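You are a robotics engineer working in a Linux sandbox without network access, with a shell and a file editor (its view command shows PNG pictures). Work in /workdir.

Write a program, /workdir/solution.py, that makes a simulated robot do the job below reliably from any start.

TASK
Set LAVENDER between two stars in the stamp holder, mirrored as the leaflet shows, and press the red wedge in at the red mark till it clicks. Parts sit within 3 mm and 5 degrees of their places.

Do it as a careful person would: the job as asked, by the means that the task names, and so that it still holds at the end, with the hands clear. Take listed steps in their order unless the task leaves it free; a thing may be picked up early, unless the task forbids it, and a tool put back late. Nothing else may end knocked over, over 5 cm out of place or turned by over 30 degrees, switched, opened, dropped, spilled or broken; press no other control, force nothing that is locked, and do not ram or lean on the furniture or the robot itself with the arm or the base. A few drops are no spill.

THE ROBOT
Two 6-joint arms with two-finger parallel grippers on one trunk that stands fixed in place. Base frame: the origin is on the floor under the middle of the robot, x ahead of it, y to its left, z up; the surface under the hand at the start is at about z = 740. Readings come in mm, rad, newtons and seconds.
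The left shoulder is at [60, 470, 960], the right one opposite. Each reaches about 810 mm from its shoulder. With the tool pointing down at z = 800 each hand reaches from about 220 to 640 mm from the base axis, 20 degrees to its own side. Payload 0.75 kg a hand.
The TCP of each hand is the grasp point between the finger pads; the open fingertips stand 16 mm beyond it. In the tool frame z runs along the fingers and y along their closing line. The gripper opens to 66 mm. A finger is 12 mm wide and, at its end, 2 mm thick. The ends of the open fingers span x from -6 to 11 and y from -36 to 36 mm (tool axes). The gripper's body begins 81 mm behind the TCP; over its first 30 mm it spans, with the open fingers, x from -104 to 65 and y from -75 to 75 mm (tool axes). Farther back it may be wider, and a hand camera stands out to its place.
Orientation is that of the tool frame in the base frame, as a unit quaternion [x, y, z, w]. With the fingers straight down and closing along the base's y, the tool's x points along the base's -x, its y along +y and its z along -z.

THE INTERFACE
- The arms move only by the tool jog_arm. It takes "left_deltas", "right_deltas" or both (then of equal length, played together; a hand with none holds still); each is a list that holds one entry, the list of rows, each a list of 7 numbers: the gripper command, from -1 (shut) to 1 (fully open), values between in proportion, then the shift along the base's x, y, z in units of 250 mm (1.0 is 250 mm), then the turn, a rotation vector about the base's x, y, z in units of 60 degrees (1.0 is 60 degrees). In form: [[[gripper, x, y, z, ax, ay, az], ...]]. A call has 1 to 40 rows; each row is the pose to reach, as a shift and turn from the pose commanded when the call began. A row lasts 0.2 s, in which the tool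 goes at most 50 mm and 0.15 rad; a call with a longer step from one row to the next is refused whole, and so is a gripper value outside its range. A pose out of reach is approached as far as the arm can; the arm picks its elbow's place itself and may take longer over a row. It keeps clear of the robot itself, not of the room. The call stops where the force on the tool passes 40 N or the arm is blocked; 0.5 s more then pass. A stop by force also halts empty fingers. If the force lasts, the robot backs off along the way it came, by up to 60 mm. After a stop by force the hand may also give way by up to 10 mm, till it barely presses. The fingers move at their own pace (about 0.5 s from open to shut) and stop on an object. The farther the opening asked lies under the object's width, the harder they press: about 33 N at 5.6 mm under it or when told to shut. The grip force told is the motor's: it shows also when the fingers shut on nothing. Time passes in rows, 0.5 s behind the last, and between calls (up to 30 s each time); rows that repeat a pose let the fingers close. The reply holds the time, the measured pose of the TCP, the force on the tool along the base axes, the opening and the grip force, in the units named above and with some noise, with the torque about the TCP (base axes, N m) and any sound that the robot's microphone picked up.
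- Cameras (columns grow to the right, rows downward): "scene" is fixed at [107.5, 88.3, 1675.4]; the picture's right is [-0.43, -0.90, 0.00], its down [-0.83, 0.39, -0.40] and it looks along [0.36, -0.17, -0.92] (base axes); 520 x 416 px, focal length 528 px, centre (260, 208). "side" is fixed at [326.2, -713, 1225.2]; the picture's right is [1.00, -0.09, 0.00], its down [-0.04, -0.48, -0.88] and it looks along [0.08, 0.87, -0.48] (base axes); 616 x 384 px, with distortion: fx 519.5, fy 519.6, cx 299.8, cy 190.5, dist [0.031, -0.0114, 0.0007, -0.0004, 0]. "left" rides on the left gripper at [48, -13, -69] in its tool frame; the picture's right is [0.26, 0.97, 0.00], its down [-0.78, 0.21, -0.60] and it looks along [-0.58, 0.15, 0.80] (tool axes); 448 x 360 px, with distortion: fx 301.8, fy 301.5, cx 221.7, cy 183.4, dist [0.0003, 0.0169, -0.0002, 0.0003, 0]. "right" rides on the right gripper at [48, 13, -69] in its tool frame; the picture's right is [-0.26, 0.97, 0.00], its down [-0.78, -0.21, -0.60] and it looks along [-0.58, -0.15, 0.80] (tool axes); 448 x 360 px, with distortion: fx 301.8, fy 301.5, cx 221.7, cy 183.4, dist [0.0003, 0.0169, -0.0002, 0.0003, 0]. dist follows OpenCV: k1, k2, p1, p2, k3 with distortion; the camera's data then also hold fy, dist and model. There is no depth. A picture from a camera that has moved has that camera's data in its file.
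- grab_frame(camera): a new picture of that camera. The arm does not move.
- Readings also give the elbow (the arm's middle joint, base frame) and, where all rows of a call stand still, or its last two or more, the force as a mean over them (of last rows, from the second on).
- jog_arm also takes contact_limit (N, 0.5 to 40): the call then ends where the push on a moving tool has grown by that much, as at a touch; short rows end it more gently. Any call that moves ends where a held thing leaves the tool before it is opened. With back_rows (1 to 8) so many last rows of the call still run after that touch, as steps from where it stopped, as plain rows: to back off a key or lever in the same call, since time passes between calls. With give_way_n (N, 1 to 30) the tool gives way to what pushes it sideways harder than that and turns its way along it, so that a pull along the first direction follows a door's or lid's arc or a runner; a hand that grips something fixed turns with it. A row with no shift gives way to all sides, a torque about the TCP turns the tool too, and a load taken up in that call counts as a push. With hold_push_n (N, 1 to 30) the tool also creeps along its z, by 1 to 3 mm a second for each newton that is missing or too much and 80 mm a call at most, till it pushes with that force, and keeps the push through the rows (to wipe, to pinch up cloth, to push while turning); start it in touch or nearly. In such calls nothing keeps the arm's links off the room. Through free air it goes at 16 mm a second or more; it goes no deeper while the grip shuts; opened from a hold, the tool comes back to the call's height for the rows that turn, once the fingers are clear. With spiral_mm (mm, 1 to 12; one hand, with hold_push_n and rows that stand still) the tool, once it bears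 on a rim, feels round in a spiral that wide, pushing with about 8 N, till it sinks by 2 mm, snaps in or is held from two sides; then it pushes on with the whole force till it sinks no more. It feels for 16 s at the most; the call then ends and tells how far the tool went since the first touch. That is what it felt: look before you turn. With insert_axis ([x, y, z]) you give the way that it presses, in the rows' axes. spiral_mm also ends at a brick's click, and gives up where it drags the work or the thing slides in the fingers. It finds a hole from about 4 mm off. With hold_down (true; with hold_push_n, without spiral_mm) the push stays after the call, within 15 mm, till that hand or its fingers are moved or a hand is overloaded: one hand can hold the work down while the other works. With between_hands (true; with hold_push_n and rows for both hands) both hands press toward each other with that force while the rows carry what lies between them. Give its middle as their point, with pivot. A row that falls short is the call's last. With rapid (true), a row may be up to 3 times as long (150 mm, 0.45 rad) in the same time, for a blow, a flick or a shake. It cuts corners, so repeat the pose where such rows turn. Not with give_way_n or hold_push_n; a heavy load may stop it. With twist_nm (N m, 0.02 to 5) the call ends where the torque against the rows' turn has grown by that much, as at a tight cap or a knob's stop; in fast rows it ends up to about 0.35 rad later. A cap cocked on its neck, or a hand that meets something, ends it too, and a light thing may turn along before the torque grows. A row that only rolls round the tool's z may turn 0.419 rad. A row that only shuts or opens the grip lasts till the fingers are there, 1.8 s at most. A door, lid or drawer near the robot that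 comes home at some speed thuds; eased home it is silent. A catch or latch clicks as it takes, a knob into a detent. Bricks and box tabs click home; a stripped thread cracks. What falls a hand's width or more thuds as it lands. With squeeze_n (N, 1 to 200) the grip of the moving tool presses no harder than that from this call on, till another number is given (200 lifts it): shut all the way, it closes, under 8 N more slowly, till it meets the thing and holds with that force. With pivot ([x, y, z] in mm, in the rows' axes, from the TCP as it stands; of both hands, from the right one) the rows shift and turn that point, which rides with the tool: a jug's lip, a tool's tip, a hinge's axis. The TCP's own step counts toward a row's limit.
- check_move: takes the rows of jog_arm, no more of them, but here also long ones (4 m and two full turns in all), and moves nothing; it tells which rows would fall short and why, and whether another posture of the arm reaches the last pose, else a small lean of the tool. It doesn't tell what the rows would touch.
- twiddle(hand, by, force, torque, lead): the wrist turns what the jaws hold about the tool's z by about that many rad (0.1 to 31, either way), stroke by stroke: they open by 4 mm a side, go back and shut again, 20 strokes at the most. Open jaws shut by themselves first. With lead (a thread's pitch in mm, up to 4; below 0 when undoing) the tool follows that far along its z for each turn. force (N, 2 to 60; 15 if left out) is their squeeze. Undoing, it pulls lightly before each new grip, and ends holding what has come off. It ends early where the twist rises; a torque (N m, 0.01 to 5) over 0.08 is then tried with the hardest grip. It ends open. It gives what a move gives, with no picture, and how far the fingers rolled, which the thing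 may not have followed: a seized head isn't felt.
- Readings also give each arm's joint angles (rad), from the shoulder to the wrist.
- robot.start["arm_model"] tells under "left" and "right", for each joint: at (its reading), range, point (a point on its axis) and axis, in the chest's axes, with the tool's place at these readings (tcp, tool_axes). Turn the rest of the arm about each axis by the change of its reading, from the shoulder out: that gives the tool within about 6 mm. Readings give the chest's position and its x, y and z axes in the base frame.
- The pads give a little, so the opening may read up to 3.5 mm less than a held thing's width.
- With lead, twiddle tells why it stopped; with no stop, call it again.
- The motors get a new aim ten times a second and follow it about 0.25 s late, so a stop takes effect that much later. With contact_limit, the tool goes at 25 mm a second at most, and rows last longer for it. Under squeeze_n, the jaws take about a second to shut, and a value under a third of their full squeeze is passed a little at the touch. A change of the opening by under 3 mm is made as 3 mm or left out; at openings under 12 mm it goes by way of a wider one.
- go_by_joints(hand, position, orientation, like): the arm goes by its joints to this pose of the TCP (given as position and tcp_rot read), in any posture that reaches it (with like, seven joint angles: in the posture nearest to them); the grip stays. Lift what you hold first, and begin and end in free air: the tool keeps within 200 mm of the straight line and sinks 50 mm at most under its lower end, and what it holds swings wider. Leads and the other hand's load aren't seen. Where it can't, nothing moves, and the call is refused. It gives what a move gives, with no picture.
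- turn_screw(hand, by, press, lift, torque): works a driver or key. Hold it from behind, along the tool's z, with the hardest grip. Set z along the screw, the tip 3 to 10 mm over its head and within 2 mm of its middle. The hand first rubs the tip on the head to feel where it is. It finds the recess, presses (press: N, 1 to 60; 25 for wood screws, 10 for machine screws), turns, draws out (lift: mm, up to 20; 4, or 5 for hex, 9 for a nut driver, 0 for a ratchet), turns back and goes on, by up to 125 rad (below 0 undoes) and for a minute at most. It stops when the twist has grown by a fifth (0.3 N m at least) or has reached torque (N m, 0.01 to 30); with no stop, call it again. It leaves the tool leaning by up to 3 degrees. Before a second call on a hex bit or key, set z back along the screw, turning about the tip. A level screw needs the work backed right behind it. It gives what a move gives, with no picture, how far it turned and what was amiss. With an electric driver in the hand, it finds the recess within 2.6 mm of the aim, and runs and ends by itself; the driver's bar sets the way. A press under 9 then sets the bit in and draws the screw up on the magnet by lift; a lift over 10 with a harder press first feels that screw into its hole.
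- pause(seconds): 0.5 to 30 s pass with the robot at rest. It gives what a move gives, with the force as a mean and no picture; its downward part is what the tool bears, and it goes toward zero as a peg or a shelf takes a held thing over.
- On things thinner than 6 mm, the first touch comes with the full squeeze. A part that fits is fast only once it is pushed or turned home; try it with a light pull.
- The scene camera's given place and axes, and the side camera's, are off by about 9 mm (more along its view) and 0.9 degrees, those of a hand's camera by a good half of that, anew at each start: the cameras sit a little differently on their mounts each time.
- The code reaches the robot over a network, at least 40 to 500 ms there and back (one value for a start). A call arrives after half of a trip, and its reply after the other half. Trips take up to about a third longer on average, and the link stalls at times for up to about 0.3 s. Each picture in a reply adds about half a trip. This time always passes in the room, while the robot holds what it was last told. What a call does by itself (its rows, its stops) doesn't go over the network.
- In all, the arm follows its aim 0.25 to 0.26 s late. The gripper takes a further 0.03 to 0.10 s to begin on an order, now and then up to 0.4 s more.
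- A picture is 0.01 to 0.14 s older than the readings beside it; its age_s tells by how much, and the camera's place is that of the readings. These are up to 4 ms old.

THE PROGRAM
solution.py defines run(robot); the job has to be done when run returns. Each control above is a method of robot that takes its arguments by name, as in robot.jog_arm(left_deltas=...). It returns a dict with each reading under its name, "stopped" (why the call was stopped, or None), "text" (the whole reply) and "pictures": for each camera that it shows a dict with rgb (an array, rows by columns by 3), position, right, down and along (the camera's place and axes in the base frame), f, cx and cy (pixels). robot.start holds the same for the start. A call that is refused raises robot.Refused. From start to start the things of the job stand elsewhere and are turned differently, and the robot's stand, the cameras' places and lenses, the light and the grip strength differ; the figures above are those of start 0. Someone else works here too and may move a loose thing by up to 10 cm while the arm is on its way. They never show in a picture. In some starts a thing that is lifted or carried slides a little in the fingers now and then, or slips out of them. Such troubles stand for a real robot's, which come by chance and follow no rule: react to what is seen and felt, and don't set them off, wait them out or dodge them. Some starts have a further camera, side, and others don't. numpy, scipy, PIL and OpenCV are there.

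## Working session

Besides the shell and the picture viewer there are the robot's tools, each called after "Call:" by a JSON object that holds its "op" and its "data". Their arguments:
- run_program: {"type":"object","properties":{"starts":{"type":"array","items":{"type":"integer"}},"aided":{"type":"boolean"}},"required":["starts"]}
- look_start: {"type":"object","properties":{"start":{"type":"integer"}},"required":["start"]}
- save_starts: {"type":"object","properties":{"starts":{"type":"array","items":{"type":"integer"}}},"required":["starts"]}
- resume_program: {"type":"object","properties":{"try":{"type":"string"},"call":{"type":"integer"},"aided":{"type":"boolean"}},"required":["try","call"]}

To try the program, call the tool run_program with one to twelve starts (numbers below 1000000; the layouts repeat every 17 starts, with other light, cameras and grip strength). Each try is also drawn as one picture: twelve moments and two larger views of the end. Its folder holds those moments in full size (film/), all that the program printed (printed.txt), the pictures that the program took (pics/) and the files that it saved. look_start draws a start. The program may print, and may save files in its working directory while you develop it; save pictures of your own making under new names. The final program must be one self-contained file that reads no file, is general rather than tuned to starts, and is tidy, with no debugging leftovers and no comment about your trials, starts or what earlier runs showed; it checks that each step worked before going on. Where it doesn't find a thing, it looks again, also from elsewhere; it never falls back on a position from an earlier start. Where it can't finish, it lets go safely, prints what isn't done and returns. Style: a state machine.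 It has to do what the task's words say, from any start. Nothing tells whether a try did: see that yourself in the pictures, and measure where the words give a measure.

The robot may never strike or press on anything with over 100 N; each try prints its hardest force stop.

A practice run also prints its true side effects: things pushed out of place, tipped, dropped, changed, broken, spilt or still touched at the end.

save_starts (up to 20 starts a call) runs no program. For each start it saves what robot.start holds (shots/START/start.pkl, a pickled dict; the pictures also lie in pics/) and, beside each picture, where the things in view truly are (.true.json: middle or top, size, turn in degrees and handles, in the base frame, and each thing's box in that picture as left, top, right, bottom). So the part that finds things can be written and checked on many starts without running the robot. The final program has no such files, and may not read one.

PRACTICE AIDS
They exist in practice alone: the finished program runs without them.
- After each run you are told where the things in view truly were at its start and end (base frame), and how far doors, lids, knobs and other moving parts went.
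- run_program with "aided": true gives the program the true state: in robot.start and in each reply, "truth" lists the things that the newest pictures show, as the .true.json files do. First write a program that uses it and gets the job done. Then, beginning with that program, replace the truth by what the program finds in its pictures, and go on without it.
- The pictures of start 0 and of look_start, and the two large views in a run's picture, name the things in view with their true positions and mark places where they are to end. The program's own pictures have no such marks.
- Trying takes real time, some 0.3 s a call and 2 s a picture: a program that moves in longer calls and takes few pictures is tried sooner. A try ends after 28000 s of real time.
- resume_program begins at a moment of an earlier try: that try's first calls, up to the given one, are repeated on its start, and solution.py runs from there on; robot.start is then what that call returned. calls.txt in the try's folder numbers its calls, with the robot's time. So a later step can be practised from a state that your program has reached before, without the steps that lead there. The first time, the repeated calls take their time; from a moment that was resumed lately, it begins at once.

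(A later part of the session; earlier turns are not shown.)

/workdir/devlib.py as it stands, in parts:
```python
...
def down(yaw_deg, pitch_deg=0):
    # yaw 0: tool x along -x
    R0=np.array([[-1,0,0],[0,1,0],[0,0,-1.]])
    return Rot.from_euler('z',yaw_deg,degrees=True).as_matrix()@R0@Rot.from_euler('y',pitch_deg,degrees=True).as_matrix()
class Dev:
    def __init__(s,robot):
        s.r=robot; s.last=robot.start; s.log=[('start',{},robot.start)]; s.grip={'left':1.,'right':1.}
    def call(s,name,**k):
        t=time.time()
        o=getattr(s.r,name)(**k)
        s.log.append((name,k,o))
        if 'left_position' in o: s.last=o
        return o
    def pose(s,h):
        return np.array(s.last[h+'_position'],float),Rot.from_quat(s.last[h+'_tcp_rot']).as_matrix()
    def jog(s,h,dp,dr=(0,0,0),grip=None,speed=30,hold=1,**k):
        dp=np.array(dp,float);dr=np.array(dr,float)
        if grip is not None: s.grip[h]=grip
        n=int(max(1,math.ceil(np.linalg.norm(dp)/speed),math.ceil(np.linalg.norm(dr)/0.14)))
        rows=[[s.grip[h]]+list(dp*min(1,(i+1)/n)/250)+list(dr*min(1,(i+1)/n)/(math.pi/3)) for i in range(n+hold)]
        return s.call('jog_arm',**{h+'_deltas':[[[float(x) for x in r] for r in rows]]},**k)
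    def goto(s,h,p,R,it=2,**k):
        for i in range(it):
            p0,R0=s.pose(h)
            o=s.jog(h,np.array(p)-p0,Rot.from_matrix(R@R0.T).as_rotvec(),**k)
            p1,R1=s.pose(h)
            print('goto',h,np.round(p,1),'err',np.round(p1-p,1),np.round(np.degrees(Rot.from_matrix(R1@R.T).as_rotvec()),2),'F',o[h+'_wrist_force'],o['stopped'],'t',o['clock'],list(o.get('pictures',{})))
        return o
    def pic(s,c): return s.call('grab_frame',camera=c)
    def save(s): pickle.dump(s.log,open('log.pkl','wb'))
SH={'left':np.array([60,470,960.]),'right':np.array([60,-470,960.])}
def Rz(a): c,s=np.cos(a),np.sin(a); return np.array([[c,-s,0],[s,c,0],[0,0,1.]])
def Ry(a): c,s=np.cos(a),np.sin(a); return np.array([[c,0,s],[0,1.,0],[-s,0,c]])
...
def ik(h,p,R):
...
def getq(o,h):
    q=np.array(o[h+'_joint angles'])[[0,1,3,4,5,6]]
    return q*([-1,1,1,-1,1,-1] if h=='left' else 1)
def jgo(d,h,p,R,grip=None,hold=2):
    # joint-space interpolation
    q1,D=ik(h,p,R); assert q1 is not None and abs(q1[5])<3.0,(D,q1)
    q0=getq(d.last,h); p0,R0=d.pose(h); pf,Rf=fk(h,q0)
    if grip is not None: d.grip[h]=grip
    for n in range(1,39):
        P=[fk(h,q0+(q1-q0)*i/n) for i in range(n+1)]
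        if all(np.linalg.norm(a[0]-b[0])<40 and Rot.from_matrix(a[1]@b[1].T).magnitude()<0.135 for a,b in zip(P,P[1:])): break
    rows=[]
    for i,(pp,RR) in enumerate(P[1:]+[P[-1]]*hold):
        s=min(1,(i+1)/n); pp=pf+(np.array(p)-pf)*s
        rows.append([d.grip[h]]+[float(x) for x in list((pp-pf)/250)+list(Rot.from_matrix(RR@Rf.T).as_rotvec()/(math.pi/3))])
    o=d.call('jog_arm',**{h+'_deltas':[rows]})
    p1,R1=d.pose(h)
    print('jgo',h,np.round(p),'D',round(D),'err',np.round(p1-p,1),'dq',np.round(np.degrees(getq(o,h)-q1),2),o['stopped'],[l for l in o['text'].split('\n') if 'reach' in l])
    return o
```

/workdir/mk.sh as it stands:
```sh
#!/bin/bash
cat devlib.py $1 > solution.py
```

View /workdir/v/a.png

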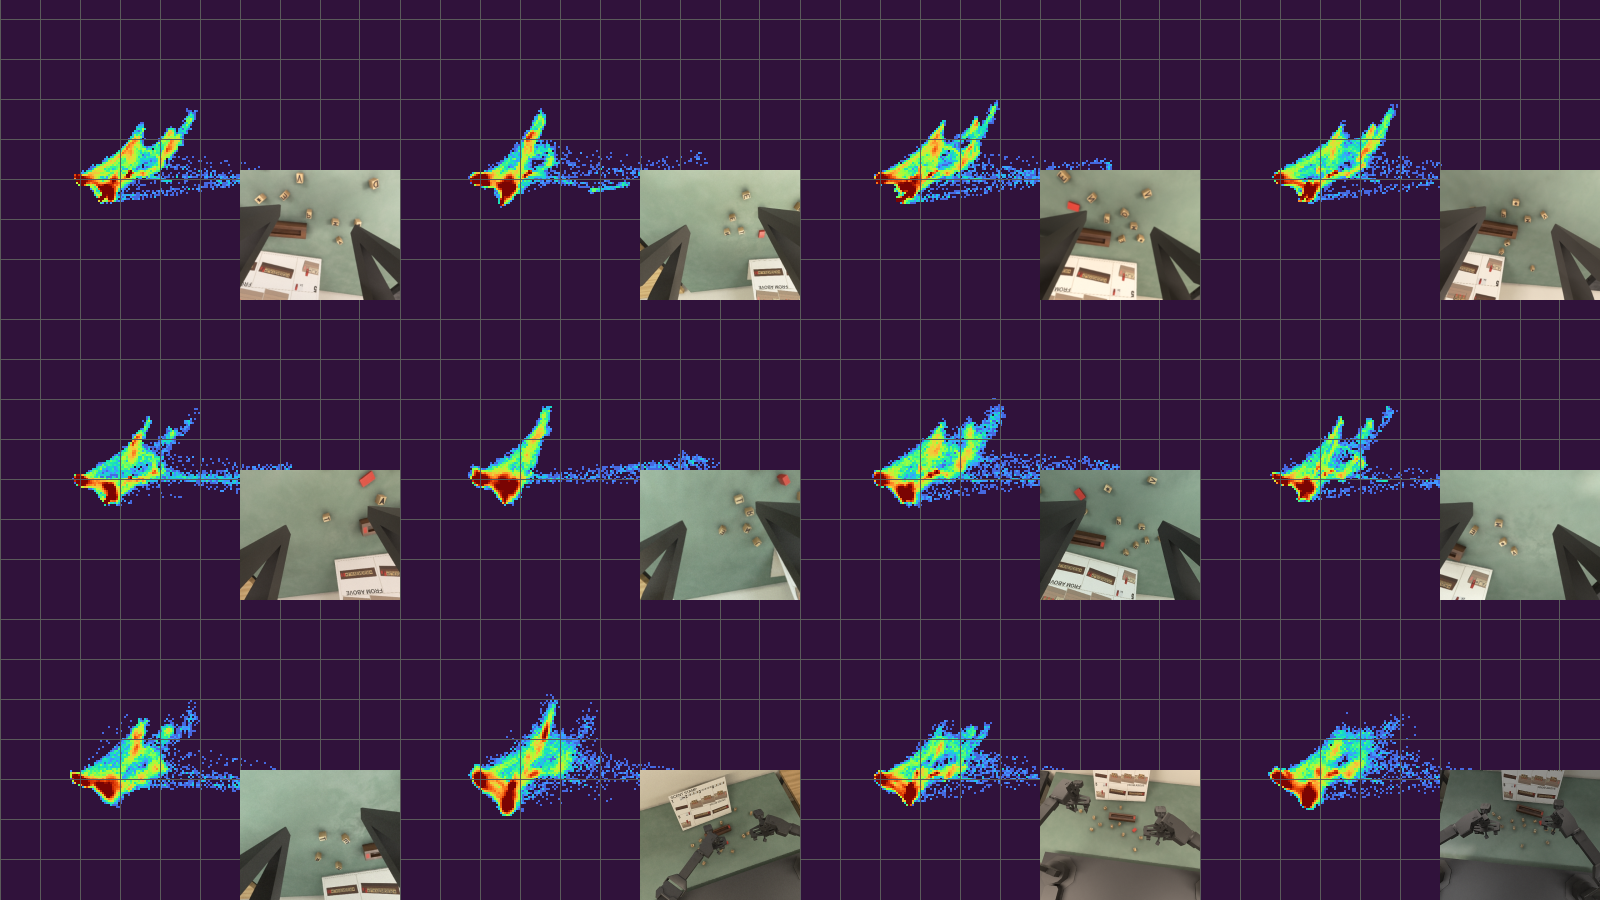

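```bash
cd /workdir; cat > vis0.py <<'E'
import numpy as np, cv2, math, pickle
from scipy.spatial.transform import Rotation as Rot
from devlib import Rz,Ry,Rx,fk,ik,getq,SH
TABLE,WOOD,BROWN,RED,GREY=range(5)
def expm(w): return cv2.Rodrigues(np.asarray(w,float))[0]
def logm(R): return Rot.from_matrix(R).as_rotvec()
class View:
    def __init__(s,pic):
        s.rgb=pic['rgb'].astype(np.float32); s.h,s.w=s.rgb.shape[:2]
        U,_,Vt=np.linalg.svd(np.column_stack([pic['right'],pic['down'],pic['along']]))
        s.R=U@Vt; s.t=np.array(pic['position'],float); s.R0,s.t0=s.R.copy(),s.t.copy()
        s.f=np.array([pic['f'],pic.get('fy',pic['f'])]); s.c=np.array([pic['cx'],pic['cy']],float)
        s.k=np.array(pic.get('dist',np.zeros(5)),float)
        im=cv2.GaussianBlur(s.rgb,(0,0),0.8)+4
        u=np.log(im[...,0]/im[...,1]);v=np.log(im[...,2]/im[...,1]);L=im.mean(2)
        g=(u<0)&(v<0)&(L>45)&(u+v<-0.15)
        s.L0=np.median(L[g]); s.u=u-np.median(u[g]); s.v=v-np.median(v[g]); s.L=L/s.L0
        u,v=s.u,s.v
        lab=np.full(u.shape,GREY,np.uint8)
        lab[(u<0.09)&(abs(v)<0.07)&(s.L>0.33)]=TABLE
        warm=(u-v>0.24)&(u>0.12)
        lab[warm]=WOOD
        lab[warm&(u+0.55*v>0.27)]=BROWN
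        lab[(u+0.9*v>0.58)]=RED
        s.lab=lab
        r,g,b=s.rgb.transpose(2,0,1)*(130/s.L0)
        s.feat=np.dstack([(r+2*g+b)/4,2*(r-g),1.2*(g-b)]).astype(np.float32)
    def cam(s,X): return (X-s.t)@s.R
    def pix(s,C):
        x=C[...,:2]/np.maximum(C[...,2:],1); r2=(x*x).sum(-1,keepdims=True); r2=np.minimum(r2,2)
        k1,k2,p1,p2,k3=s.k
        xy=x[...,:1]*x[...,1:]
        d=x*(1+r2*(k1+r2*(k2+r2*k3)))+np.concatenate([2*p1*xy+p2*(r2+2*x[...,:1]**2),p1*(r2+2*x[...,1:]**2)+2*p2*xy],-1)
        return d*s.f+s.c
    def proj(s,X): return s.pix(s.cam(X))
    def ray(s,px):
        px=np.atleast_2d(px).astype(float); x=(px-s.c)/s.f
        for _ in range(4): x=x+(px-s.pix(np.c_[x,np.ones(len(x))]))/s.f
        return np.c_[x,np.ones(len(x))]@s.R.T
    def onplane(s,px,z):
        r=s.ray(px); return s.t+r*((z-s.t[2])/r[:,2:])
def sample(img,P,interp=cv2.INTER_LINEAR):
    return cv2.remap(img,P[...,0].astype(np.float32),P[...,1].astype(np.float32),interp,borderMode=cv2.BORDER_REPLICATE)
def box_edges(half,c=(0,0,0)):
    E=[]
    for a in range(3):
        b,cc=(a+1)%3,(a+2)%3
        for sb in(-1,1):
            for sc in(-1,1):
                m=np.zeros(3);m[b]=sb*half[b];m[cc]=sc*half[cc]
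                d=np.eye(3)[a]*half[a]
                E.append((m-d+c,m+d+c,np.eye(3)[b]*sb,np.eye(3)[cc]*sc))
    return E
class Body:
    def __init__(s,name,half,mat,R,t):
        s.name=name;s.half=np.array(half,float);s.mat=mat;s.R=R;s.t=np.array(t,float)
def hits(b,o,X):
    o=(o-b.t)@b.R; d=(X-b.t)@b.R-o
    with np.errstate(all='ignore'):
        t1=(-b.half-1-o)/d;t2=(b.half+1-o)/d
    lo=np.minimum(t1,t2).max(1);hi=np.maximum(t1,t2).min(1)
    return (lo<hi)&(lo<1)&(hi>0)
def measure(v,b,others,reach,step=2.5,creases=True):
    o=(v.t-b.t)@b.R; X=[];T=[];K=[];IN=[];NN=[]
    for p0,p1,n1,n2 in box_edges(b.half):
        f1=(o-p0)@n1/np.linalg.norm(o-p0);f2=(o-p0)@n2/np.linalg.norm(o-p0)
        if max(f1,f2)<=0: continue
        sil=min(f1,f2)<=0
        if not sil and (not creases or min(f1,f2)<0.12): continue
        a,c=v.cam(np.array([p0,p1])@b.R.T+b.t)
        if min(a[2],c[2])<15: 
            n=60
        else: n=int(min(np.linalg.norm(v.pix(a)-v.pix(c))/step,90))
        if n<3: continue
        tt=np.linspace(0,1,n+2)[1:-1]
        X.append(p0+tt[:,None]*(p1-p0));T.append(np.tile((p1-p0)/np.linalg.norm(p1-p0),(n,1)));K+= [sil]*n
        IN.append(np.tile(-(n1+n2),(n,1)) if not sil else np.tile(-(n2 if f1>f2 else n1),(n,1)))
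        NN.append(np.tile(n1+n2,(n,1)))
    if not X: return None
    X=np.vstack(X);T=np.vstack(T);K=np.array(K);IN=np.vstack(IN);NN=np.vstack(NN)
    W=X@b.R.T+b.t;P=v.proj(W);t=v.proj(W+0.1*T@b.R.T)-P;t/=np.linalg.norm(t,axis=1,keepdims=True)+1e-9
    N=np.c_[t[:,1],-t[:,0]];N*=-np.sign(((v.proj(W+0.1*IN@b.R.T)-P)*N).sum(1))[:,None]
    ok=(v.cam(W)[:,2]>20)&(P>3).all(1)&(P[:,0]<v.w-4)&(P[:,1]<v.h-4)
    for c in others:
        if c is not b: ok&=~hits(c,v.t,W)
    X,P,N,t,K,NN=X[ok],P[ok],N[ok],t[ok],K[ok],NN[ok]
    if len(X)<3: return None
    S=np.arange(-reach-3,reach+3.01,0.5)
    Q=P[:,None]+S[None,:,None]*N[:,None]
    F=sum(sample(v.feat,Q+k*t[:,None]) for k in(-1,0,1))/3
    lab=sample(v.lab,Q,cv2.INTER_NEAREST)
    G=np.linalg.norm(F[:,8:-4]+F[:,7:-5]-F[:,4:-8]-F[:,5:-7],axis=2)/3
    li,lo=lab[:,1:-11],lab[:,11:-1]
    good=(li==b.mat)&np.where(K[:,None],(lo==TABLE),lo==b.mat)
    Sm=S[6:-6]
    pk=np.zeros_like(good);pk[:,1:-1]=(G[:,1:-1]>=G[:,:-2])&(G[:,1:-1]>G[:,2:])
    sc=G*(good&pk)*np.exp(-0.5*(Sm/reach)**2)
    j=sc.argmax(1);i=np.arange(len(j));ok=sc[i,j]>np.where(K,6,4)
    i,j=i[ok],j[ok]
    a,m,c=G[i,j-1],G[i,j],G[i,j+1]
    off=Sm[j]+0.25*(a-c)/(a-2*m+c-1e-9)
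    return dict(X=X[i],N=N[i],P=P[i]+off[:,None]*N[i],w=np.minimum(m/20,1)*np.where(K[i],1,0.6),K=K[i],NN=NN[i],n=len(X))
def jac(v,b,m):
    W=m['X']@b.R.T+b.t;C=v.cam(W);r=((v.pix(C)-m['P'])*m['N']).sum(1)
    g=m['N']*v.f/C[:,2:];g=np.c_[g,-(g*C[:,:2]).sum(1)/C[:,2]]@v.R.T
    return r,g,W
def draw(v,bodies,sc=2,ms=()):
    im=cv2.resize(v.rgb[...,::-1].astype(np.uint8),None,fx=sc,fy=sc,interpolation=cv2.INTER_CUBIC)
    f=lambda p:tuple(int(x) for x in np.clip((p+0.5)*sc-0.5,-5000,5000)*16)
    for b in bodies:
        o=(v.t-b.t)@b.R
        for p0,p1,n1,n2 in box_edges(b.half):
            if max((o-p0)@n1,(o-p0)@n2)<=0: continue
            W=np.linspace(p0,p1,6)@b.R.T+b.t
            if v.cam(W)[:,2].min()<15: continue
            P=v.proj(W)
            for a,c in zip(P,P[1:]): cv2.line(im,f(a),f(c),(255,255,0),1,cv2.LINE_AA,4)
    for m in ms:
        if m is not None:
            for p in m['P']: cv2.circle(im,f(p),12,(255,0,255),-1,cv2.LINE_AA,4)
    return im
def truth_bodies(T):
    B=[]
    for t in T:
        n=t['name']
        if 'leaflet' in n: continue
        R=Rz(math.radians(t['yaw'])); h=np.array(t['size'])/2
        if t['tilt']==90: R=R@Ry(math.pi/2)
        B.append(Body(n,h,BROWN if 'holder' in n else RED if 'wedge' in n else WOOD,R,t['centre']))
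    return B
E
cat > ba0.py <<'E'
from vis0 import *
import sys
from scipy.optimize import least_squares
np.set_printoptions(precision=2,suppress=True,linewidth=170)
L=pickle.load(open(sys.argv[1]+'/log.pkl','rb'))
T={}
for n,k,o in L:
    for t in o.get('truth',[]): T[tuple(t['centre'])]=t
B=truth_bodies(T.values())
views=[]
for n,k,o in L:
    if 'left_position' in o: last=o
    if n=='grab_frame' and k['camera']!='scene':
        v=View(o['pictures'][k['camera']]);v.hand=k['camera'];v.o=last;views.append(v)
def init(v):
    m=((v.lab==WOOD)).astype(np.uint8); m=cv2.morphologyEx(m,cv2.MORPH_CLOSE,np.ones((5,5)));m=cv2.morphologyEx(m,cv2.MORPH_OPEN,np.ones((5,5)))
    n,l,st,c=cv2.connectedComponentsWithStats(m)
    c=c[1:][(st[1:,4]>200)&(st[1:,4]<4000)]
    W=np.array([b.t for b in B if b.mat==WOOD]); W=W[v.cam(W)[:,2]>50];P=v.proj(W)
    best=None
    for a in c:
        for p in P:
            if np.linalg.norm(a-p)>60: continue
            D=np.linalg.norm(c[:,None]-(P+a-p)[None],axis=2); s=np.exp(-(D.min(1)/14)**2).sum()-np.linalg.norm(a-p)/200
            if best is None or s>best[0]: best=(s,D)
    if best is None: return
    D=best[1];i=np.where(D.min(1)<22)[0];j=D.argmin(1)[i]
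    def res(x):
        v.R=expm(x[3:])@v.R0;v.t=v.t0+x[:3]
        return np.r_[(v.proj(W[j])-c[i]).ravel()/2,x[:3]/8,x[3:]/0.05]
    res(least_squares(res,np.zeros(6),loss='soft_l1').x)
for v in views: init(v)
nv=len(views);nb=len(B);t0=[b.t.copy() for b in B];R0=[b.R.copy() for b in B]
ex=np.zeros(8) # pixel offset irrelevant; dims: block half(3), holder half(3), edge bias, f scale
for it,reach in enumerate([9,7,5,3,3,2,2,2,2]):
    M=[[measure(v,b,B,reach,creases=it>2) for b in B] for v in views]
    for inner in range(2):
        n=6*nv+3*nb+8;H=np.zeros((n,n));gv=np.zeros(n);rs=[]
        for i,v in enumerate(views):
            for j,b in enumerate(B):
                m=M[i][j]
                if m is None or len(m['X'])<5: continue
                k=0 if b.mat==WOOD else 3 if b.mat==BROWN else None
                mm=dict(m)
                if k is not None: mm['X']=m['X']+m['NN']*ex[k:k+3]
                r,g,W=jac(v,b,mm); r=r+m['K']*ex[6]
                Je=np.zeros((len(r),8))
                if k is not None: Je[:,k:k+3]=(g@b.R)*m['NN']
                Je[:,6]=m['K']
                J=np.c_[-g,-np.cross(W-v.t,g),g[:,:2],np.cross(W-b.t,g)[:,2],Je]
                w=m['w']**2/(1+(r/(0.25*reach))**2)**2/0.5**2
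                ix=np.r_[6*i:6*i+6,6*nv+3*j:6*nv+3*j+3,n-8:n]
                H[np.ix_(ix,ix)]+=J.T@(J*w[:,None]);gv[ix]+=J.T@(w*r);rs.append(r)
            ix=np.r_[6*i:6*i+6];pw=1/np.array([15,15,15,.07,.07,.07])**2;H[ix,ix]+=pw;gv[ix]+=pw*np.r_[v.t-v.t0,logm(v.R@v.R0.T)]
        for j,b in enumerate(B):
            ix=np.r_[6*nv+3*j:6*nv+3*j+3];pw=1/np.array([.3,.3,.005])**2*(100 if it<3 else 1);H[ix,ix]+=pw;gv[ix]+=pw*np.r_[(b.t-t0[j])[:2],logm(b.R@R0[j].T)[2]]
        ix=np.r_[n-8:n];pw=1e8 if it<4 else 1;H[ix,ix]+=pw;gv[ix]+=pw*ex
        x=-np.linalg.solve(H,gv)
        for i,v in enumerate(views): v.t=v.t+x[6*i:6*i+3];v.R=expm(x[6*i+3:6*i+6])@v.R
        for j,b in enumerate(B): d=x[6*nv+3*j:6*nv+3*j+3];b.t=b.t+[d[0],d[1],0];b.R=Rz(d[2])@b.R
        ex+=x[-8:]
print('med res',np.median(abs(np.concatenate(rs))),'ex',ex)
C=np.linalg.inv(H)
for i,v in enumerate(views):
    v.cov=C[6*i:6*i+6,6*i:6*i+6]
    p=np.array(v.o[v.hand+'_position']);Rt=Rot.from_quat(v.o[v.hand+'_tcp_rot']).as_matrix()
    dR=v.R@v.R0.T;pt=v.t+dR@(p-v.t0)
    v.npts=sum(len(m['X']) for m in M[i] if m)
    if len(sys.argv)>2: print(i,v.hand[0],v.npts,'q',np.round(np.degrees(getq(v.o,v.hand))),'dTCP',np.round(pt-p,1),'dR',np.degrees(logm(dR)),'tool',np.degrees(Rt.T@logm(dR)),'sd',np.round(np.degrees(np.sqrt(np.diag(v.cov)[3:].max())),2))
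pickle.dump((views,B),open(sys.argv[1]+'/ba.pkl','wb'))
cv2.imwrite('v/a.png',np.vstack([np.hstack([draw(views[i],B,1.5,M[i]) for i in r]) for r in((1,8),(16,30))]))
E
time python3 ba0.py runs/005_start0 v | sed 's/  */ /g' | head -28
```

```text
med res 0.17299459654617425 ex [-0.13 -0.12 -1.14 -0.26 -0.28 -1.26 -0.04 0. ]
0 r 219 q [ 44. 10. 108. -7. 45. -161.] dTCP [-2.6 3.2 0.1] dR [-1.34 -1.81 0.89] tool [-1.69 0.93 -1.47] sd 0.19
1 r 205 q [ 37. 17. 104. -1. 60. -120.] dTCP [0.4 2.5 0.6] dR [-1.77 -1.87 0.84] tool [-0.92 2.41 -0.83] sd 0.17
2 r 197 q [ 55. 50. 41. -0. 89. -116.] dTCP [0.1 3.5 0.5] dR [-1.08 -2.73 -0.83] tool [-0.63 2.86 0.85] sd 0.19
3 r 335 q [ 10. 36. 85. 32. 65. -108.] dTCP [-3. 3. -3.7] dR [-3.2 0.33 0.64] tool [-1.2 3.05 -0.04] sd 0.09
4 r 500 q [ 11. 16. 118. 43. 43. -100.] dTCP [-3.2 3.3 -2.4] dR [-2.47 0.41 1.31] tool [-0.62 2.5 -1.17] sd 0.06
5 r 327 q [ 44. 28. 79. -20. 72. -91.] dTCP [1.2 5.3 2.1] dR [-1.03 -2.96 0.28] tool [1.09 2.95 0.1 ] sd 0.09
6 r 498 q [53. 29. 79. -4. 93. -8.] dTCP [7.4 2.6 0.6] dR [-2.05 -3.22 0.35] tool [3.69 0.23 1.03] sd 0.09
7 r 622 q [52. 46. 52. -0. 84. -1.] dTCP [6.1 2.6 0.9] dR [-1.91 -2.45 -0.48] tool [3.09 0.07 0.54] sd 0.07
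8 r 205 q [36. 19. 97. -0. 64. 14.] dTCP [5.7 0.5 1.5] dR [-2.76 -1.63 0.47] tool [ 3.18 -0.47 -0.46] sd 0.2
9 r 622 q [49. 20. 98. -1. 61. 27.] dTCP [5.1 1. 0.5] dR [-2.21 -2.55 0.63] tool [ 2.98 -1.54 -0.7 ] sd 0.06
10 r 505 q [43. 38. 61. 9. 99. 27.] dTCP [ 5.5 0.4 -2.4] dR [-3.44 -2.65 -0.29] tool [ 3.67 -1.6 1.69] sd 0.08
11 r 270 q [ 43. 6. 137. -50. 13. 67.] dTCP [-0.4 7.4 2.2] dR [-0.67 -1.03 2. ] tool [-0.13 -0.7 -2.23] sd 0.1
12 r 290 q [ 67. 54. 52. -25. 94. 127.] dTCP [2.5 3.7 5.9] dR [-0.97 -3.52 0.2 ] tool [-2.18 -2.7 1.17] sd 0.06
13 r 217 q [ 49. 40. 60. -1. 82. 164.] dTCP [-0.3 -0. -0.1] dR [-2.1 -2.33 -0.43] tool [-2.98 -0.95 0.51] sd 0.27
14 r 501 q [47. 24. 93. -0. 48. 2.] dTCP [3.6 4.1 2. ] dR [-1.89 -1.73 0.46] tool [ 2.35 0.14 -1.1 ] sd 0.06
15 r 511 q [47. 24. 93. -0. 48. 2.] dTCP [3.5 3.8 1.8] dR [-1.9 -1.68 0.45] tool [ 2.33 0.14 -1.1 ] sd 0.06
16 r 551 q [47. 26. 94. -1. 48. 2.] dTCP [3.6 4. 1.8] dR [-1.89 -1.68 0.55] tool [ 2.33 0.16 -1.1 ] sd 0.06
17 r 520 q [47. 22. 93. -1. 48. 2.] dTCP [3.7 4. 1.9] dR [-1.88 -1.67 0.37] tool [ 2.29 0.15 -1.09] sd 0.06
18 r 504 q [47. 24. 94. -1. 48. 2.] dTCP [3.7 4. 1.8] dR [-1.94 -1.7 0.47] tool [ 2.39 0.15 -1.07] sd 0.06
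19 r 500 q [47. 25. 92. -0. 48. 2.] dTCP [3.6 4. 1.9] dR [-1.88 -1.71 0.42] tool [ 2.34 0.13 -1.09] sd 0.06
20 r 519 q [47. 24. 93. -0. 48. 2.] dTCP [3.4 4.1 1.5] dR [-1.88 -1.71 0.51] tool [ 2.32 0.12 -1.14] sd 0.06
21 r 496 q [47. 24. 93. -1. 48. 2.] dTCP [3.5 3.8 1.9] dR [-1.87 -1.68 0.48] tool [ 2.3 0.13 -1.12] sd 0.06
22 r 513 q [47. 24. 93. -1. 48. 2.] dTCP [3.6 4.1 2. ] dR [-1.9 -1.7 0.45] tool [ 2.34 0.14 -1.09] sd 0.06
23 r 505 q [47. 24. 93. -1. 48. 2.] dTCP [3.6 3.9 1.9] dR [-1.9 -1.71 0.44] tool [ 2.35 0.13 -1.1 ] sd 0.06
24 r 509 q [47. 24. 93. -0. 48. 2.] dTCP [3.4 4. 1.7] dR [-1.89 -1.73 0.44] tool [ 2.36 0.11 -1.1 ] sd 0.06
25 r 502 q [47. 24. 93. -1. 48. 1.] dTCP [3.6 3.9 1.8] dR [-1.86 -1.68 0.45] tool [ 2.29 0.16 -1.09] sd 0.07
26 l 191 q [ -49. 52. 54. 19. 99. -140.] dTCP [-1.8 -0.6 -1.7] dR [-0.12 -0.93 1.74] tool [-0.09 0.15 -1.97] sd 0.22
real	0m12.521s
user	0m11.882s
sys	0m0.887s
```

View /workdir/v/a.png

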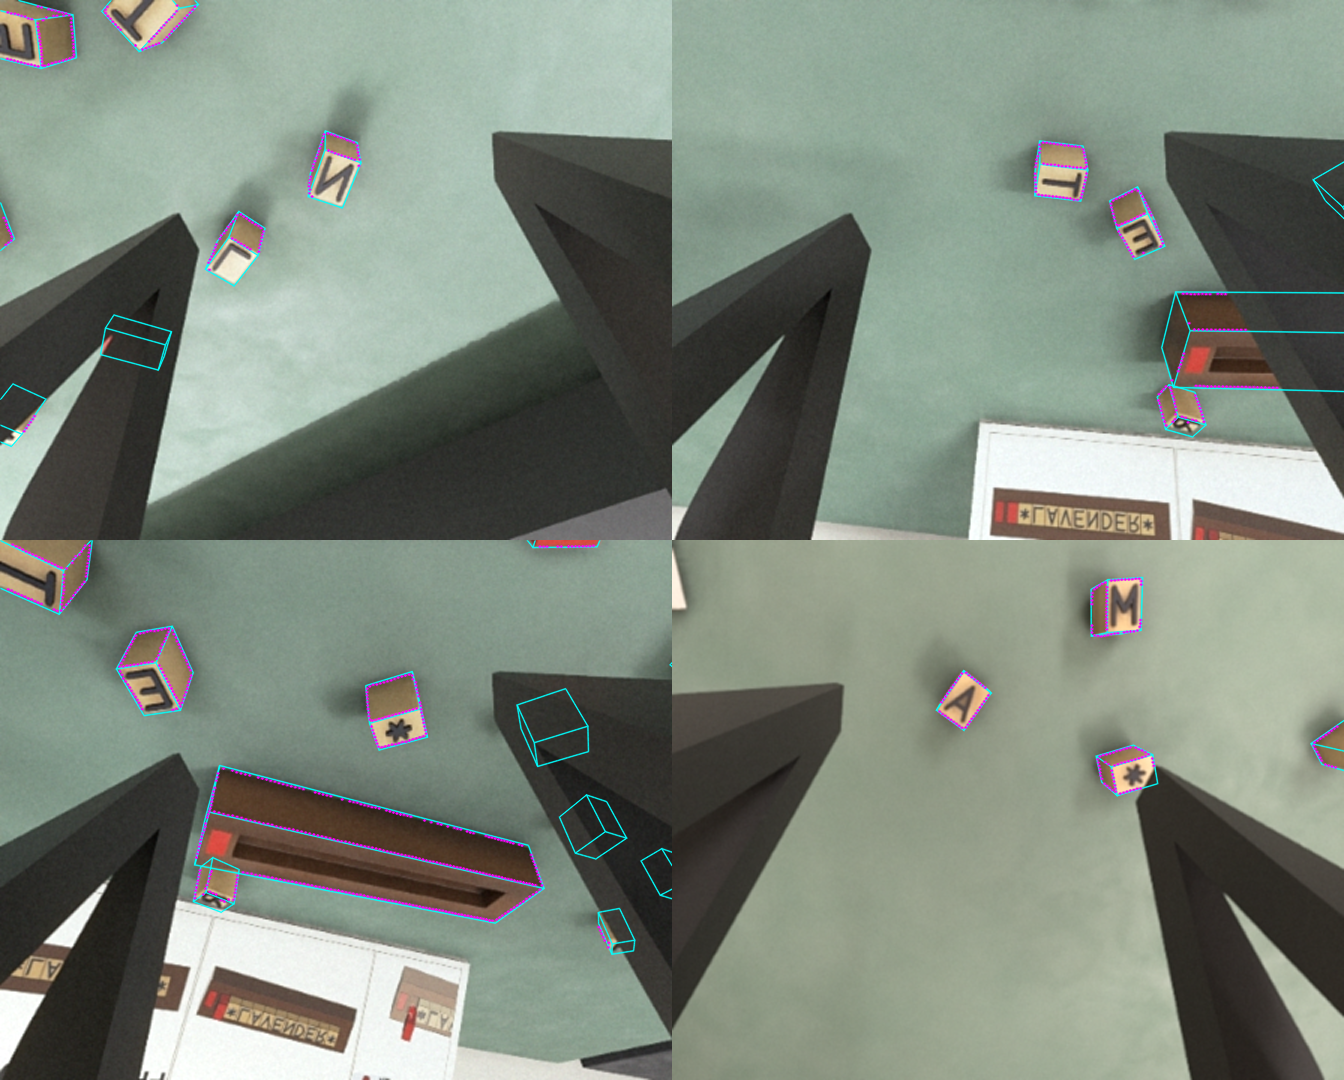

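```bash
cd /workdir; python3 ba0.py runs/005_start5; cat > km.py <<'E'
from vis0 import *
from scipy.optimize import least_squares
np.set_printoptions(precision=2,suppress=True,linewidth=190)
def chain(h,q):
    R0=Rz(q[0]);R1=R0@Ry(q[1]);R2=R1@Ry(q[2]);R3=R2@Rz(q[3]);R4=R3@Ry(q[4]);R5=R4@Rz(q[5])
    s=SH[h];e=s+R1@[59.55,0,300];w=e+R2@[0,0,300.];p=w+199.75*R5[:,2]
    return np.array([R0[:,2],R0[:,1],R0[:,1],R2[:,2],R3[:,1],R5[:,2]]),np.array([s,s,e,w,w,w]),p,R5
def cols(v,kind):
    q=getq(v.o,v.hand);A,P,p,Rt=chain(v.hand,q);c=v.t0
    J=np.c_[np.cross(A,c-P),A].T
    ms=[(0.8,(P[1]+P[2])/2),(1.0,(P[2]+P[3])/2),(0.9,P[3]+Rt[:,2]*90)]
    tau=np.array([sum(m*np.cross(x-P[j],[0,0,-9.81])@A[j] for m,x in ms[k:])/1000 for j,k in enumerate([0,0,1,2,2,2])])
    C=[];sd=[]
    def add(c,s): C.append(c);sd.append(s)
    for j in range(6): add(J[:,j],0.04)
    for a in Rt.T: add(np.r_[a,0,0,0],4)
    for a in Rt.T: add(np.r_[0,0,0,a],0.01)
    add(np.r_[0,0,1,0,0,0],2)
    if 'g' in kind:
        for j in range(1,5): add(J[:,j]*tau[j],0.02)
    if 's' in kind:
        for j in range(6): add(J[:,j]*(q[j]-[0.8*np.sign(-SH[v.hand][1]),.5,1.4,0,1.2,0][j]),0.02)
    if 'h' in kind:
        for j in range(6): add(J[:,j]*np.sin(q[j]),0.01);add(J[:,j]*np.cos(q[j]),0.01)
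    if 'b' in kind:
        for a in np.eye(3): add(np.r_[a,0,0,0],5);add(np.r_[np.cross(a,c-P[0]),a],0.01)
    if 't' in kind:
        for a in np.eye(3): add(np.r_[np.cross(a,c-p),a],0.03)
    if 'l' in kind:
        for a in (P[2]-P[1],P[3]-P[2]): add(np.r_[a,0,0,0],0.01)
    return np.array(C).T,np.array(sd),p-c
for run in ('runs/005_start0','runs/005_start5'):
  views,B=pickle.load(open(run+'/ba.pkl','rb'))
  for h in ('right','left'):
    V=[v for v in views if v.hand==h and v.npts>150][:16]
    for kind in ('','g','gb','gt','gs','gh','gbl','gbsl','gbhl','gbtshl'):
        A=[];y=[];Ms=[]
        for v in V:
            C,sd,d=cols(v,kind)
            M=np.eye(6);M[:3,3:]=-np.array([[0,-d[2],d[1]],[d[2],0,-d[0]],[-d[1],d[0],0]])
            W=np.linalg.cholesky(np.linalg.inv(v.cov+np.diag([.2,.2,.2,.001,.001,.001])**2)).T
            e=np.r_[v.t-v.t0,logm(v.R@v.R0.T)]
            A.append(W@C*sd);y.append(W@e);Ms.append((M,C*sd,e))
        def sol(ix):
            a=np.vstack([A[i] for i in ix]);b=np.concatenate([y[i] for i in ix]);return np.linalg.solve(a.T@a+np.eye(len(sd)),a.T@b)
        x=sol(range(len(V)))
        r=np.array([M@(C@sol([k for k in range(len(V)) if k!=i])-e) for i,(M,C,e) in enumerate(Ms)])
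        print(run[-1],h,kind.ljust(7),'LOO rms mm',np.sqrt((r[:,:3]**2).mean(0)),'deg',np.degrees(np.sqrt((r[:,3:]**2).mean(0))), (np.degrees((x*sd)[:6]),(x*sd)[6:9],np.degrees((x*sd)[9:12]),np.degrees((x*sd)[13:17])) if kind=='g' else '')
E
python3 km.py | sed 's/array//g; s/  */ /g'
```

```text
med res 0.1495731405691796 ex [-0.   -0.06 -1.05 -0.01 -0.13  0.47 -0.21  0.  ]
0 right LOO rms mm [1.06 0.9 0.8 ] deg [0.28 0.24 0.07] 
0 right g LOO rms mm [0.96 0.86 0.58] deg [0.24 0.27 0.07] (([ 1.17, 1.07, 0.11, -3.27, -0.42, 1.79]), ([-2.99, -0.57, -0.88]), ([ 0.29, -0. , 0.32]), ([-0.05, -0.12, 0.11, 0.24]))
0 right gb LOO rms mm [0.62 0.58 0.63] deg [0.23 0.25 0.06] 
0 right gt LOO rms mm [0.98 0.75 0.72] deg [0.25 0.27 0.07] 
0 right gs LOO rms mm [0.78 0.77 0.64] deg [0.23 0.28 0.1 ] 
0 right gh LOO rms mm [0.79 0.86 0.76] deg [0.24 0.27 0.13] 
0 right gbl LOO rms mm [0.62 0.62 0.65] deg [0.24 0.26 0.06] 
0 right gbsl LOO rms mm [0.67 0.65 0.64] deg [0.26 0.26 0.09] 
0 right gbhl LOO rms mm [0.76 0.69 0.7 ] deg [0.26 0.26 0.09] 
0 right gbtshl LOO rms mm [0.71 0.7 0.62] deg [0.26 0.27 0.14] 
0 left LOO rms mm [1.02 0.41 0.7 ] deg [0.21 0.33 0.07] 
0 left g LOO rms mm [1.03 0.4 0.69] deg [0.21 0.34 0.08] (([-0. , 0.46, 0.03, -0.17, -0.22, -1.65]), ([-0.81, 1.32, 1.16]), ([-0.07, 0.31, -0.2 ]), ([-0.02, -0.04, 0.19, 0.26]))
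0 left gb LOO rms mm [0.87 0.43 0.62] deg [0.19 0.34 0.07] 
0 left gt LOO rms mm [0.97 0.38 0.59] deg [0.18 0.34 0.08] 
0 left gs LOO rms mm [1.09 0.45 0.76] deg [0.23 0.33 0.08] 
0 left gh LOO rms mm [0.97 0.4 0.66] deg [0.25 0.33 0.08] 
0 left gbl LOO rms mm [0.92 0.45 0.64] deg [0.2 0.33 0.07] 
0 left gbsl LOO rms mm [0.91 0.52 0.69] deg [0.2 0.33 0.09] 
0 left gbhl LOO rms mm [0.79 0.39 0.48] deg [0.2 0.32 0.08] 
0 left gbtshl LOO rms mm [0.83 0.47 0.52] deg [0.21 0.33 0.11] 
5 right LOO rms mm [1.37 1.51 0.94] deg [0.17 0.13 0.06] 
5 right g LOO rms mm [1.1 1.31 0.91] deg [0.17 0.18 0.06] (([-0.37, -0.8 , -0.96, 2.19, -0.83, -4. ]), ([ 3.76, -2.87, 1.21]), ([-0.68, -0.03, -0.03]), ([-0.01, 0.41, 0.11, -0.71]))
5 right gb LOO rms mm [0.44 0.3 0.29] deg [0.09 0.13 0.04] 
5 right gt LOO rms mm [1.28 1.14 0.88] deg [0.15 0.17 0.07] 
5 right gs LOO rms mm [0.7 0.75 0.77] deg [0.21 0.18 0.14] 
5 right gh LOO rms mm [0.64 0.62 0.76] deg [0.22 0.18 0.16] 
5 right gbl LOO rms mm [0.42 0.33 0.3 ] deg [0.09 0.13 0.04] 
5 right gbsl LOO rms mm [0.41 0.3 0.32] deg [0.1 0.13 0.04] 
5 right gbhl LOO rms mm [0.42 0.31 0.34] deg [0.09 0.13 0.05] 
5 right gbtshl LOO rms mm [0.35 0.33 0.4 ] deg [0.09 0.12 0.05] 
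5 left LOO rms mm [1.61 1.61 0.84] deg [0.23 0.38 0.14] 
5 left g LOO rms mm [1.24 1.36 0.57] deg [0.29 0.36 0.13] (([ 0.14, -1.87, 1.07, -1.15, -2.26, -1.7 ]), ([ 3.31, 0.23, -2.95]), ([ 0.32, -0.31, -0.17]), ([ 0.09, 0.17, 0.26, -0.79]))
5 left gb LOO rms mm [0.75 0.5 0.6 ] deg [0.18 0.27 0.1 ] 
5 left gt LOO rms mm [1.19 1.44 0.57] deg [0.26 0.36 0.12] 
5 left gs LOO rms mm [0.96 0.62 0.62] deg [0.24 0.34 0.13] 
5 left gh LOO rms mm [0.95 0.65 0.61] deg [0.26 0.35 0.14] 
5 left gbl LOO rms mm [0.76 0.54 0.61] deg [0.19 0.27 0.1 ] 
5 left gbsl LOO rms mm [0.79 0.54 0.64] deg [0.2 0.28 0.1 ] 
5 left gbhl LOO rms mm [0.77 0.53 0.62] deg [0.21 0.29 0.11] 
5 left gbtshl LOO rms mm [0.79 0.53 0.77] deg [0.22 0.3 0.11] 
```

```bash
cd /workdir; sed -i "s/^    print('jgo'/    if d.verbose: print('jgo'/; s/^class Dev:/class Dev:\n    verbose=False/" devlib.py; cat > e4.py <<'E'
def run(robot):
    d=Dev(robot)
    for g in (1,0.3,-0.33,-0.7):
        d.jog('left',[0,0,0],grip=g); d.jog('right',[0,0,0],grip=g); d.pic('left'); d.pic('right')
    d.jog('left',[0,0,0],grip=1); d.jog('right',[0,0,0],grip=1)
    jgo(d,'left',[300,400,1050],down(0))
    z=np.array([0.6,0.8,0]); up=np.array([0,0,1.]); s=np.cross(up,z)
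    jgo(d,'right',[370,-60,1000],down(50,45))
    for x in (-up,s):
        R=np.column_stack([x,np.cross(z,x),z])
        jgo(d,'right',[400,0,890],R)
        jgo(d,'left',[372,-20,1085],down(-70+180,-36)); d.pic('left'); d.pic('scene'); d.pic('side')
        jgo(d,'left',[300,400,1050],down(0))
    jgo(d,'right',[370,-60,1000],down(50,45))
    jgo(d,'right',[250,-450,1000],down(0))
    H=[t for t in robot.start['truth'] if 'holder' in t['name']][0]
    c=np.array(H['centre']); a=Rz(math.radians(H['yaw']))
    for loc,yaw,pitch in (([-70,0,70],0,0),([-20,0,70],0,15),([60,0,70],0,25),([60,0,70],180,-30),([0,0,90],180,-30),([-70,0,70],180,-20),([-60,0,70],90,0),([-50,0,70],90,20)):
        p=c+a@loc; R=down(H['yaw']+yaw,pitch); q,D=ik('left',p,R)
        if q is not None and D<597 and abs(q[5])<3: jgo(d,'left',p+[0,0,40],R); jgo(d,'left',p,R); d.pic('left')
        else: print('skip',loc,D)
    d.save()
E
./mk.sh e4.py
```

```text
(no output)
```

Call:
{"op": "run_program", "data": {"starts": [10], "aided": true}}

```text
start 10: the program crashed; ended at 16 s after 19 calls; force stops 0; side effects: none; picture: runs/006_start10/film.png
truly, at the start (base frame, mm): stamp holder middle [530.0, 180.0, 757.0], turned -90.0 degrees; star block middle [507.0, 452.0, 754.0], turned 112.0 degrees; letter r block middle [451.0, -152.0, 754.0], turned 13.0 degrees; letter e block middle [503.0, -81.0, 754.0], turned 114.0 degrees; letter d block middle [403.0, 328.0, 754.0], turned 79.0 degrees; letter n block middle [531.0, 13.0, 754.0], turned 44.0 degrees; letter e block middle [356.0, 145.0, 754.0], turned -28.0 degrees; letter v block middle [587.0, 111.0, 754.0], turned -123.0 degrees; letter a block middle [418.0, 136.0, 754.0], turned 136.0 degrees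; letter l block middle [423.0, 8.0, 754.0], turned 121.0 degrees; star block middle [475.0, 300.0, 754.0], turned -103.0 degrees; locking wedge middle [454.0, 196.0, 746.0], turned 178.0 degrees; letter p block middle [445.0, 250.0, 754.0], turned -81.0 degrees; letter m block middle [450.0, 345.0, 754.0], turned -173.0 degrees; letter t block middle [450.0, -45.0, 754.0], turned 2.0 degrees
truly, at the end (base frame, mm): stamp holder middle [530.0, 180.0, 757.0], turned -90.0 degrees; star block middle [507.0, 452.0, 754.0], turned 112.0 degrees; letter r block middle [451.0, -152.0, 754.0], turned 13.0 degrees; letter e block middle [503.0, -81.0, 754.0], turned 114.0 degrees; letter d block middle [403.0, 328.0, 754.0], turned 79.0 degrees; letter n block middle [531.0, 13.0, 754.0], turned 44.0 degrees; letter e block middle [356.0, 145.0, 754.0], turned -28.0 degrees; letter v block middle [587.0, 111.0, 754.0], turned -123.0 degrees; letter a block middle [418.0, 136.0, 754.0], turned 136.0 degrees; letter l block middle [423.0, 8.0, 754.0], turned 121.0 degrees; star block middle [475.0, 300.0, 754.0], turned -103.0 degrees; locking wedge middle [454.0, 196.0, 746.0], turned 178.0 degrees; letter t block middle [450.0, -45.0, 754.0], turned 2.0 degrees; letter m block middle [450.0, 345.0, 754.0], turned -173.0 degrees; letter p block middle [445.0, 250.0, 754.0], turned -81.0 degrees
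Traceback (most recent call last):
  File "solution.py", line 79, in run
    jgo(d,'right',[370,-60,1000],down(50,45))
    ~~~^^^^^^^^^^^^^^^^^^^^^^^^^^^^^^^^^^^^^^
  File "solution.py", line 58, in jgo
    q1,D=ik(h,p,R); assert q1 is not None and abs(q1[5])<3.0,(D,q1)
                           ^^^^^^^^^^^^^^^^^^^^^^^^^^^^^^^^^
AssertionError: (679.7155922180249, None)
```

```bash
cd /workdir; sed -i "s/down(50,45)/down(50,-45)/g; s/down(-70+180,-36)/down(80,36)/; s/\[372,-20,1085\]/[360,-30,1085]/" e4.py; python3 - <<'E'
s=open('e4.py').read()
s=s.replace("(([-70,0,70],0,0),([-20,0,70],0,15),([60,0,70],0,25),([60,0,70],180,-30),([0,0,90],180,-30),([-70,0,70],180,-20),([-60,0,70],90,0),([-50,0,70],90,20))","(([-70,0,70],0,0),([-20,0,70],0,-15),([60,0,70],0,-25),([-50,0,70],90,-20),([-60,0,70],90,0),([60,0,70],180,30),([0,0,90],180,30),([-70,0,70],180,20))")
open('e4.py','w').write(s)
E
./mk.sh e4.py
```

```text
(no output)
```

Call:
{"op": "run_program", "data": {"starts": [10], "aided": true}}

```text
start 10: the program crashed; ended at 19 s after 20 calls; force stops 0; side effects: none; picture: runs/007_start10/film.png
truly, at the start (base frame, mm): stamp holder middle [530.0, 180.0, 757.0], turned -90.0 degrees; star block middle [507.0, 452.0, 754.0], turned 112.0 degrees; letter r block middle [451.0, -152.0, 754.0], turned 13.0 degrees; letter e block middle [503.0, -81.0, 754.0], turned 114.0 degrees; letter d block middle [403.0, 328.0, 754.0], turned 79.0 degrees; letter n block middle [531.0, 13.0, 754.0], turned 44.0 degrees; letter e block middle [356.0, 145.0, 754.0], turned -28.0 degrees; letter v block middle [587.0, 111.0, 754.0], turned -123.0 degrees; letter a block middle [418.0, 136.0, 754.0], turned 136.0 degrees; letter l block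 middle [423.0, 8.0, 754.0], turned 121.0 degrees; star block middle [475.0, 300.0, 754.0], turned -103.0 degrees; locking wedge middle [454.0, 196.0, 746.0], turned 178.0 degrees; letter p block middle [445.0, 250.0, 754.0], turned -81.0 degrees; letter m block middle [450.0, 345.0, 754.0], turned -173.0 degrees; letter t block middle [450.0, -45.0, 754.0], turned 2.0 degrees
truly, at the end (base frame, mm): stamp holder middle [530.0, 180.0, 757.0], turned -90.0 degrees; star block middle [507.0, 452.0, 754.0], turned 112.0 degrees; letter r block middle [451.0, -152.0, 754.0], turned 13.0 degrees; letter e block middle [503.0, -81.0, 754.0], turned 114.0 degrees; letter d block middle [403.0, 328.0, 754.0], turned 79.0 degrees; letter n block middle [531.0, 13.0, 754.0], turned 44.0 degrees; letter e block middle [356.0, 145.0, 754.0], turned -28.0 degrees; letter v block middle [587.0, 111.0, 754.0], turned -123.0 degrees; letter a block middle [418.0, 136.0, 754.0], turned 136.0 degrees; letter l block middle [423.0, 8.0, 754.0], turned 121.0 degrees; star block middle [475.0, 300.0, 754.0], turned -103.0 degrees; locking wedge middle [454.0, 196.0, 746.0], turned 178.0 degrees; letter t block middle [450.0, -45.0, 754.0], turned 2.0 degrees; letter m block middle [450.0, 345.0, 754.0], turned -173.0 degrees; letter p block middle [445.0, 250.0, 754.0], turned -81.0 degrees
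Traceback (most recent call last):
  File "solution.py", line 82, in run
    jgo(d,'right',[400,0,890],R)
    ~~~^^^^^^^^^^^^^^^^^^^^^^^^^
  File "solution.py", line 58, in jgo
    q1,D=ik(h,p,R); assert q1 is not None and abs(q1[5])<3.0,(D,q1)
                           ^^^^^^^^^^^^^^^^^^^^^^^^^^^^^^^^^
AssertionError: (386.76874550563156, array([ 0.95358765,  0.69003064,  1.95285668, -3.11165579,  1.07227922,
        3.12727583]))
```

```bash
cd /workdir; cat > dry.py <<'E'
import sys,pickle,runpy,copy,numpy as np,math,json,glob,os
from scipy.spatial.transform import Rotation as Rot
import devlib
class Mock:
    def __init__(s,n):
        s.start=pickle.load(open(f'/workdir/shots/{n}/start.pkl','rb')); s.o=copy.deepcopy(s.start)
        T={}
        for f in glob.glob(f'/workdir/shots/{n}/pics/*.true.json'):
            for t in json.load(open(f))['things']: T[tuple(t['centre'])]=t
        s.start['truth']=s.o['truth']=list(T.values())
    def jog_arm(s,**k):
        for h in('left','right'):
            if h+'_deltas' in k:
                r=np.array(k[h+'_deltas'][0][-1]);p=s.o[h+'_position']+r[1:4]*250;R=Rot.from_rotvec(r[4:]*math.pi/3)*Rot.from_quat(s.o[h+'_tcp_rot'])
                q,D=devlib.ik(h,p,R.as_matrix()); assert q is not None,(D,p)
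                q=q*([-1,1,1,-1,1,-1] if h=='left' else 1)
                s.o=dict(s.o);s.o[h+'_position']=p;s.o[h+'_tcp_rot']=R.as_quat();s.o[h+'_joint angles']=np.insert(q,2,0)
        return s.o
    def grab_frame(s,camera): return s.o
    def pause(s,**k): return s.o
g=runpy.run_path('solution.py'); os.chdir('/tmp'); g['run'](Mock(int(sys.argv[1]))); print('dry ok')
E
python3 - <<'E'
s=open('e4.py').read()
a=s.index("    z=np.array([0.6"); b=s.index("    jgo(d,'right',[250,-450")
s=s[:a]+'''    for yaw in (25,115):
        jgo(d,'right',[400,-60,900],down(yaw,0))
        jgo(d,'left',[370,130,930],down(-75,-45)); d.pic('left')
        jgo(d,'left',[370,130,1000],down(-75,-45)); d.pic('left')
'''+s[b:]
s=s.replace("    H=[","    jgo(d,'left',[400,200,950],down(-75,0))\n    H=[")
open('e4.py','w').write(s)
E
./mk.sh e4.py; python3 dry.py 10
```

```text
dry ok
```

Call:
{"op": "run_program", "data": {"starts": [10], "aided": true}}

```text
start 10: the program ran to its end; ended at 65 s after 55 calls; force stops 0; side effects: none; picture: runs/008_start10/film.png
truly, at the start (base frame, mm): stamp holder middle [530.0, 180.0, 757.0], turned -90.0 degrees; star block middle [507.0, 452.0, 754.0], turned 112.0 degrees; letter r block middle [451.0, -152.0, 754.0], turned 13.0 degrees; letter e block middle [503.0, -81.0, 754.0], turned 114.0 degrees; letter d block middle [403.0, 328.0, 754.0], turned 79.0 degrees; letter n block middle [531.0, 13.0, 754.0], turned 44.0 degrees; letter e block middle [356.0, 145.0, 754.0], turned -28.0 degrees; letter v block middle [587.0, 111.0, 754.0], turned -123.0 degrees; letter a block middle [418.0, 136.0, 754.0], turned 136.0 degrees; letter l block middle [423.0, 8.0, 754.0], turned 121.0 degrees; star block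 middle [475.0, 300.0, 754.0], turned -103.0 degrees; locking wedge middle [454.0, 196.0, 746.0], turned 178.0 degrees; letter p block middle [445.0, 250.0, 754.0], turned -81.0 degrees; letter m block middle [450.0, 345.0, 754.0], turned -173.0 degrees; letter t block middle [450.0, -45.0, 754.0], turned 2.0 degrees
truly, at the end (base frame, mm): stamp holder middle [530.0, 180.0, 757.0], turned -90.0 degrees; star block middle [507.0, 452.0, 754.0], turned 112.0 degrees; letter r block middle [451.0, -152.0, 754.0], turned 13.0 degrees; letter e block middle [503.0, -81.0, 754.0], turned 114.0 degrees; letter d block middle [403.0, 328.0, 754.0], turned 79.0 degrees; letter n block middle [531.0, 13.0, 754.0], turned 44.0 degrees; letter e block middle [356.0, 145.0, 754.0], turned -28.0 degrees; letter v block middle [587.0, 111.0, 754.0], turned -123.0 degrees; letter a block middle [418.0, 136.0, 754.0], turned 136.0 degrees; letter l block middle [423.0, 8.0, 754.0], turned 121.0 degrees; star block middle [475.0, 300.0, 754.0], turned -103.0 degrees; locking wedge middle [454.0, 196.0, 746.0], turned 178.0 degrees; letter p block middle [445.0, 250.0, 754.0], turned -81.0 degrees; letter m block middle [450.0, 345.0, 754.0], turned -173.0 degrees; stamp leaflet middle [752.0, 133.0, 873.0], turned -97.0 degrees; letter t block middle [450.0, -45.0, 754.0], turned 2.0 degrees
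```

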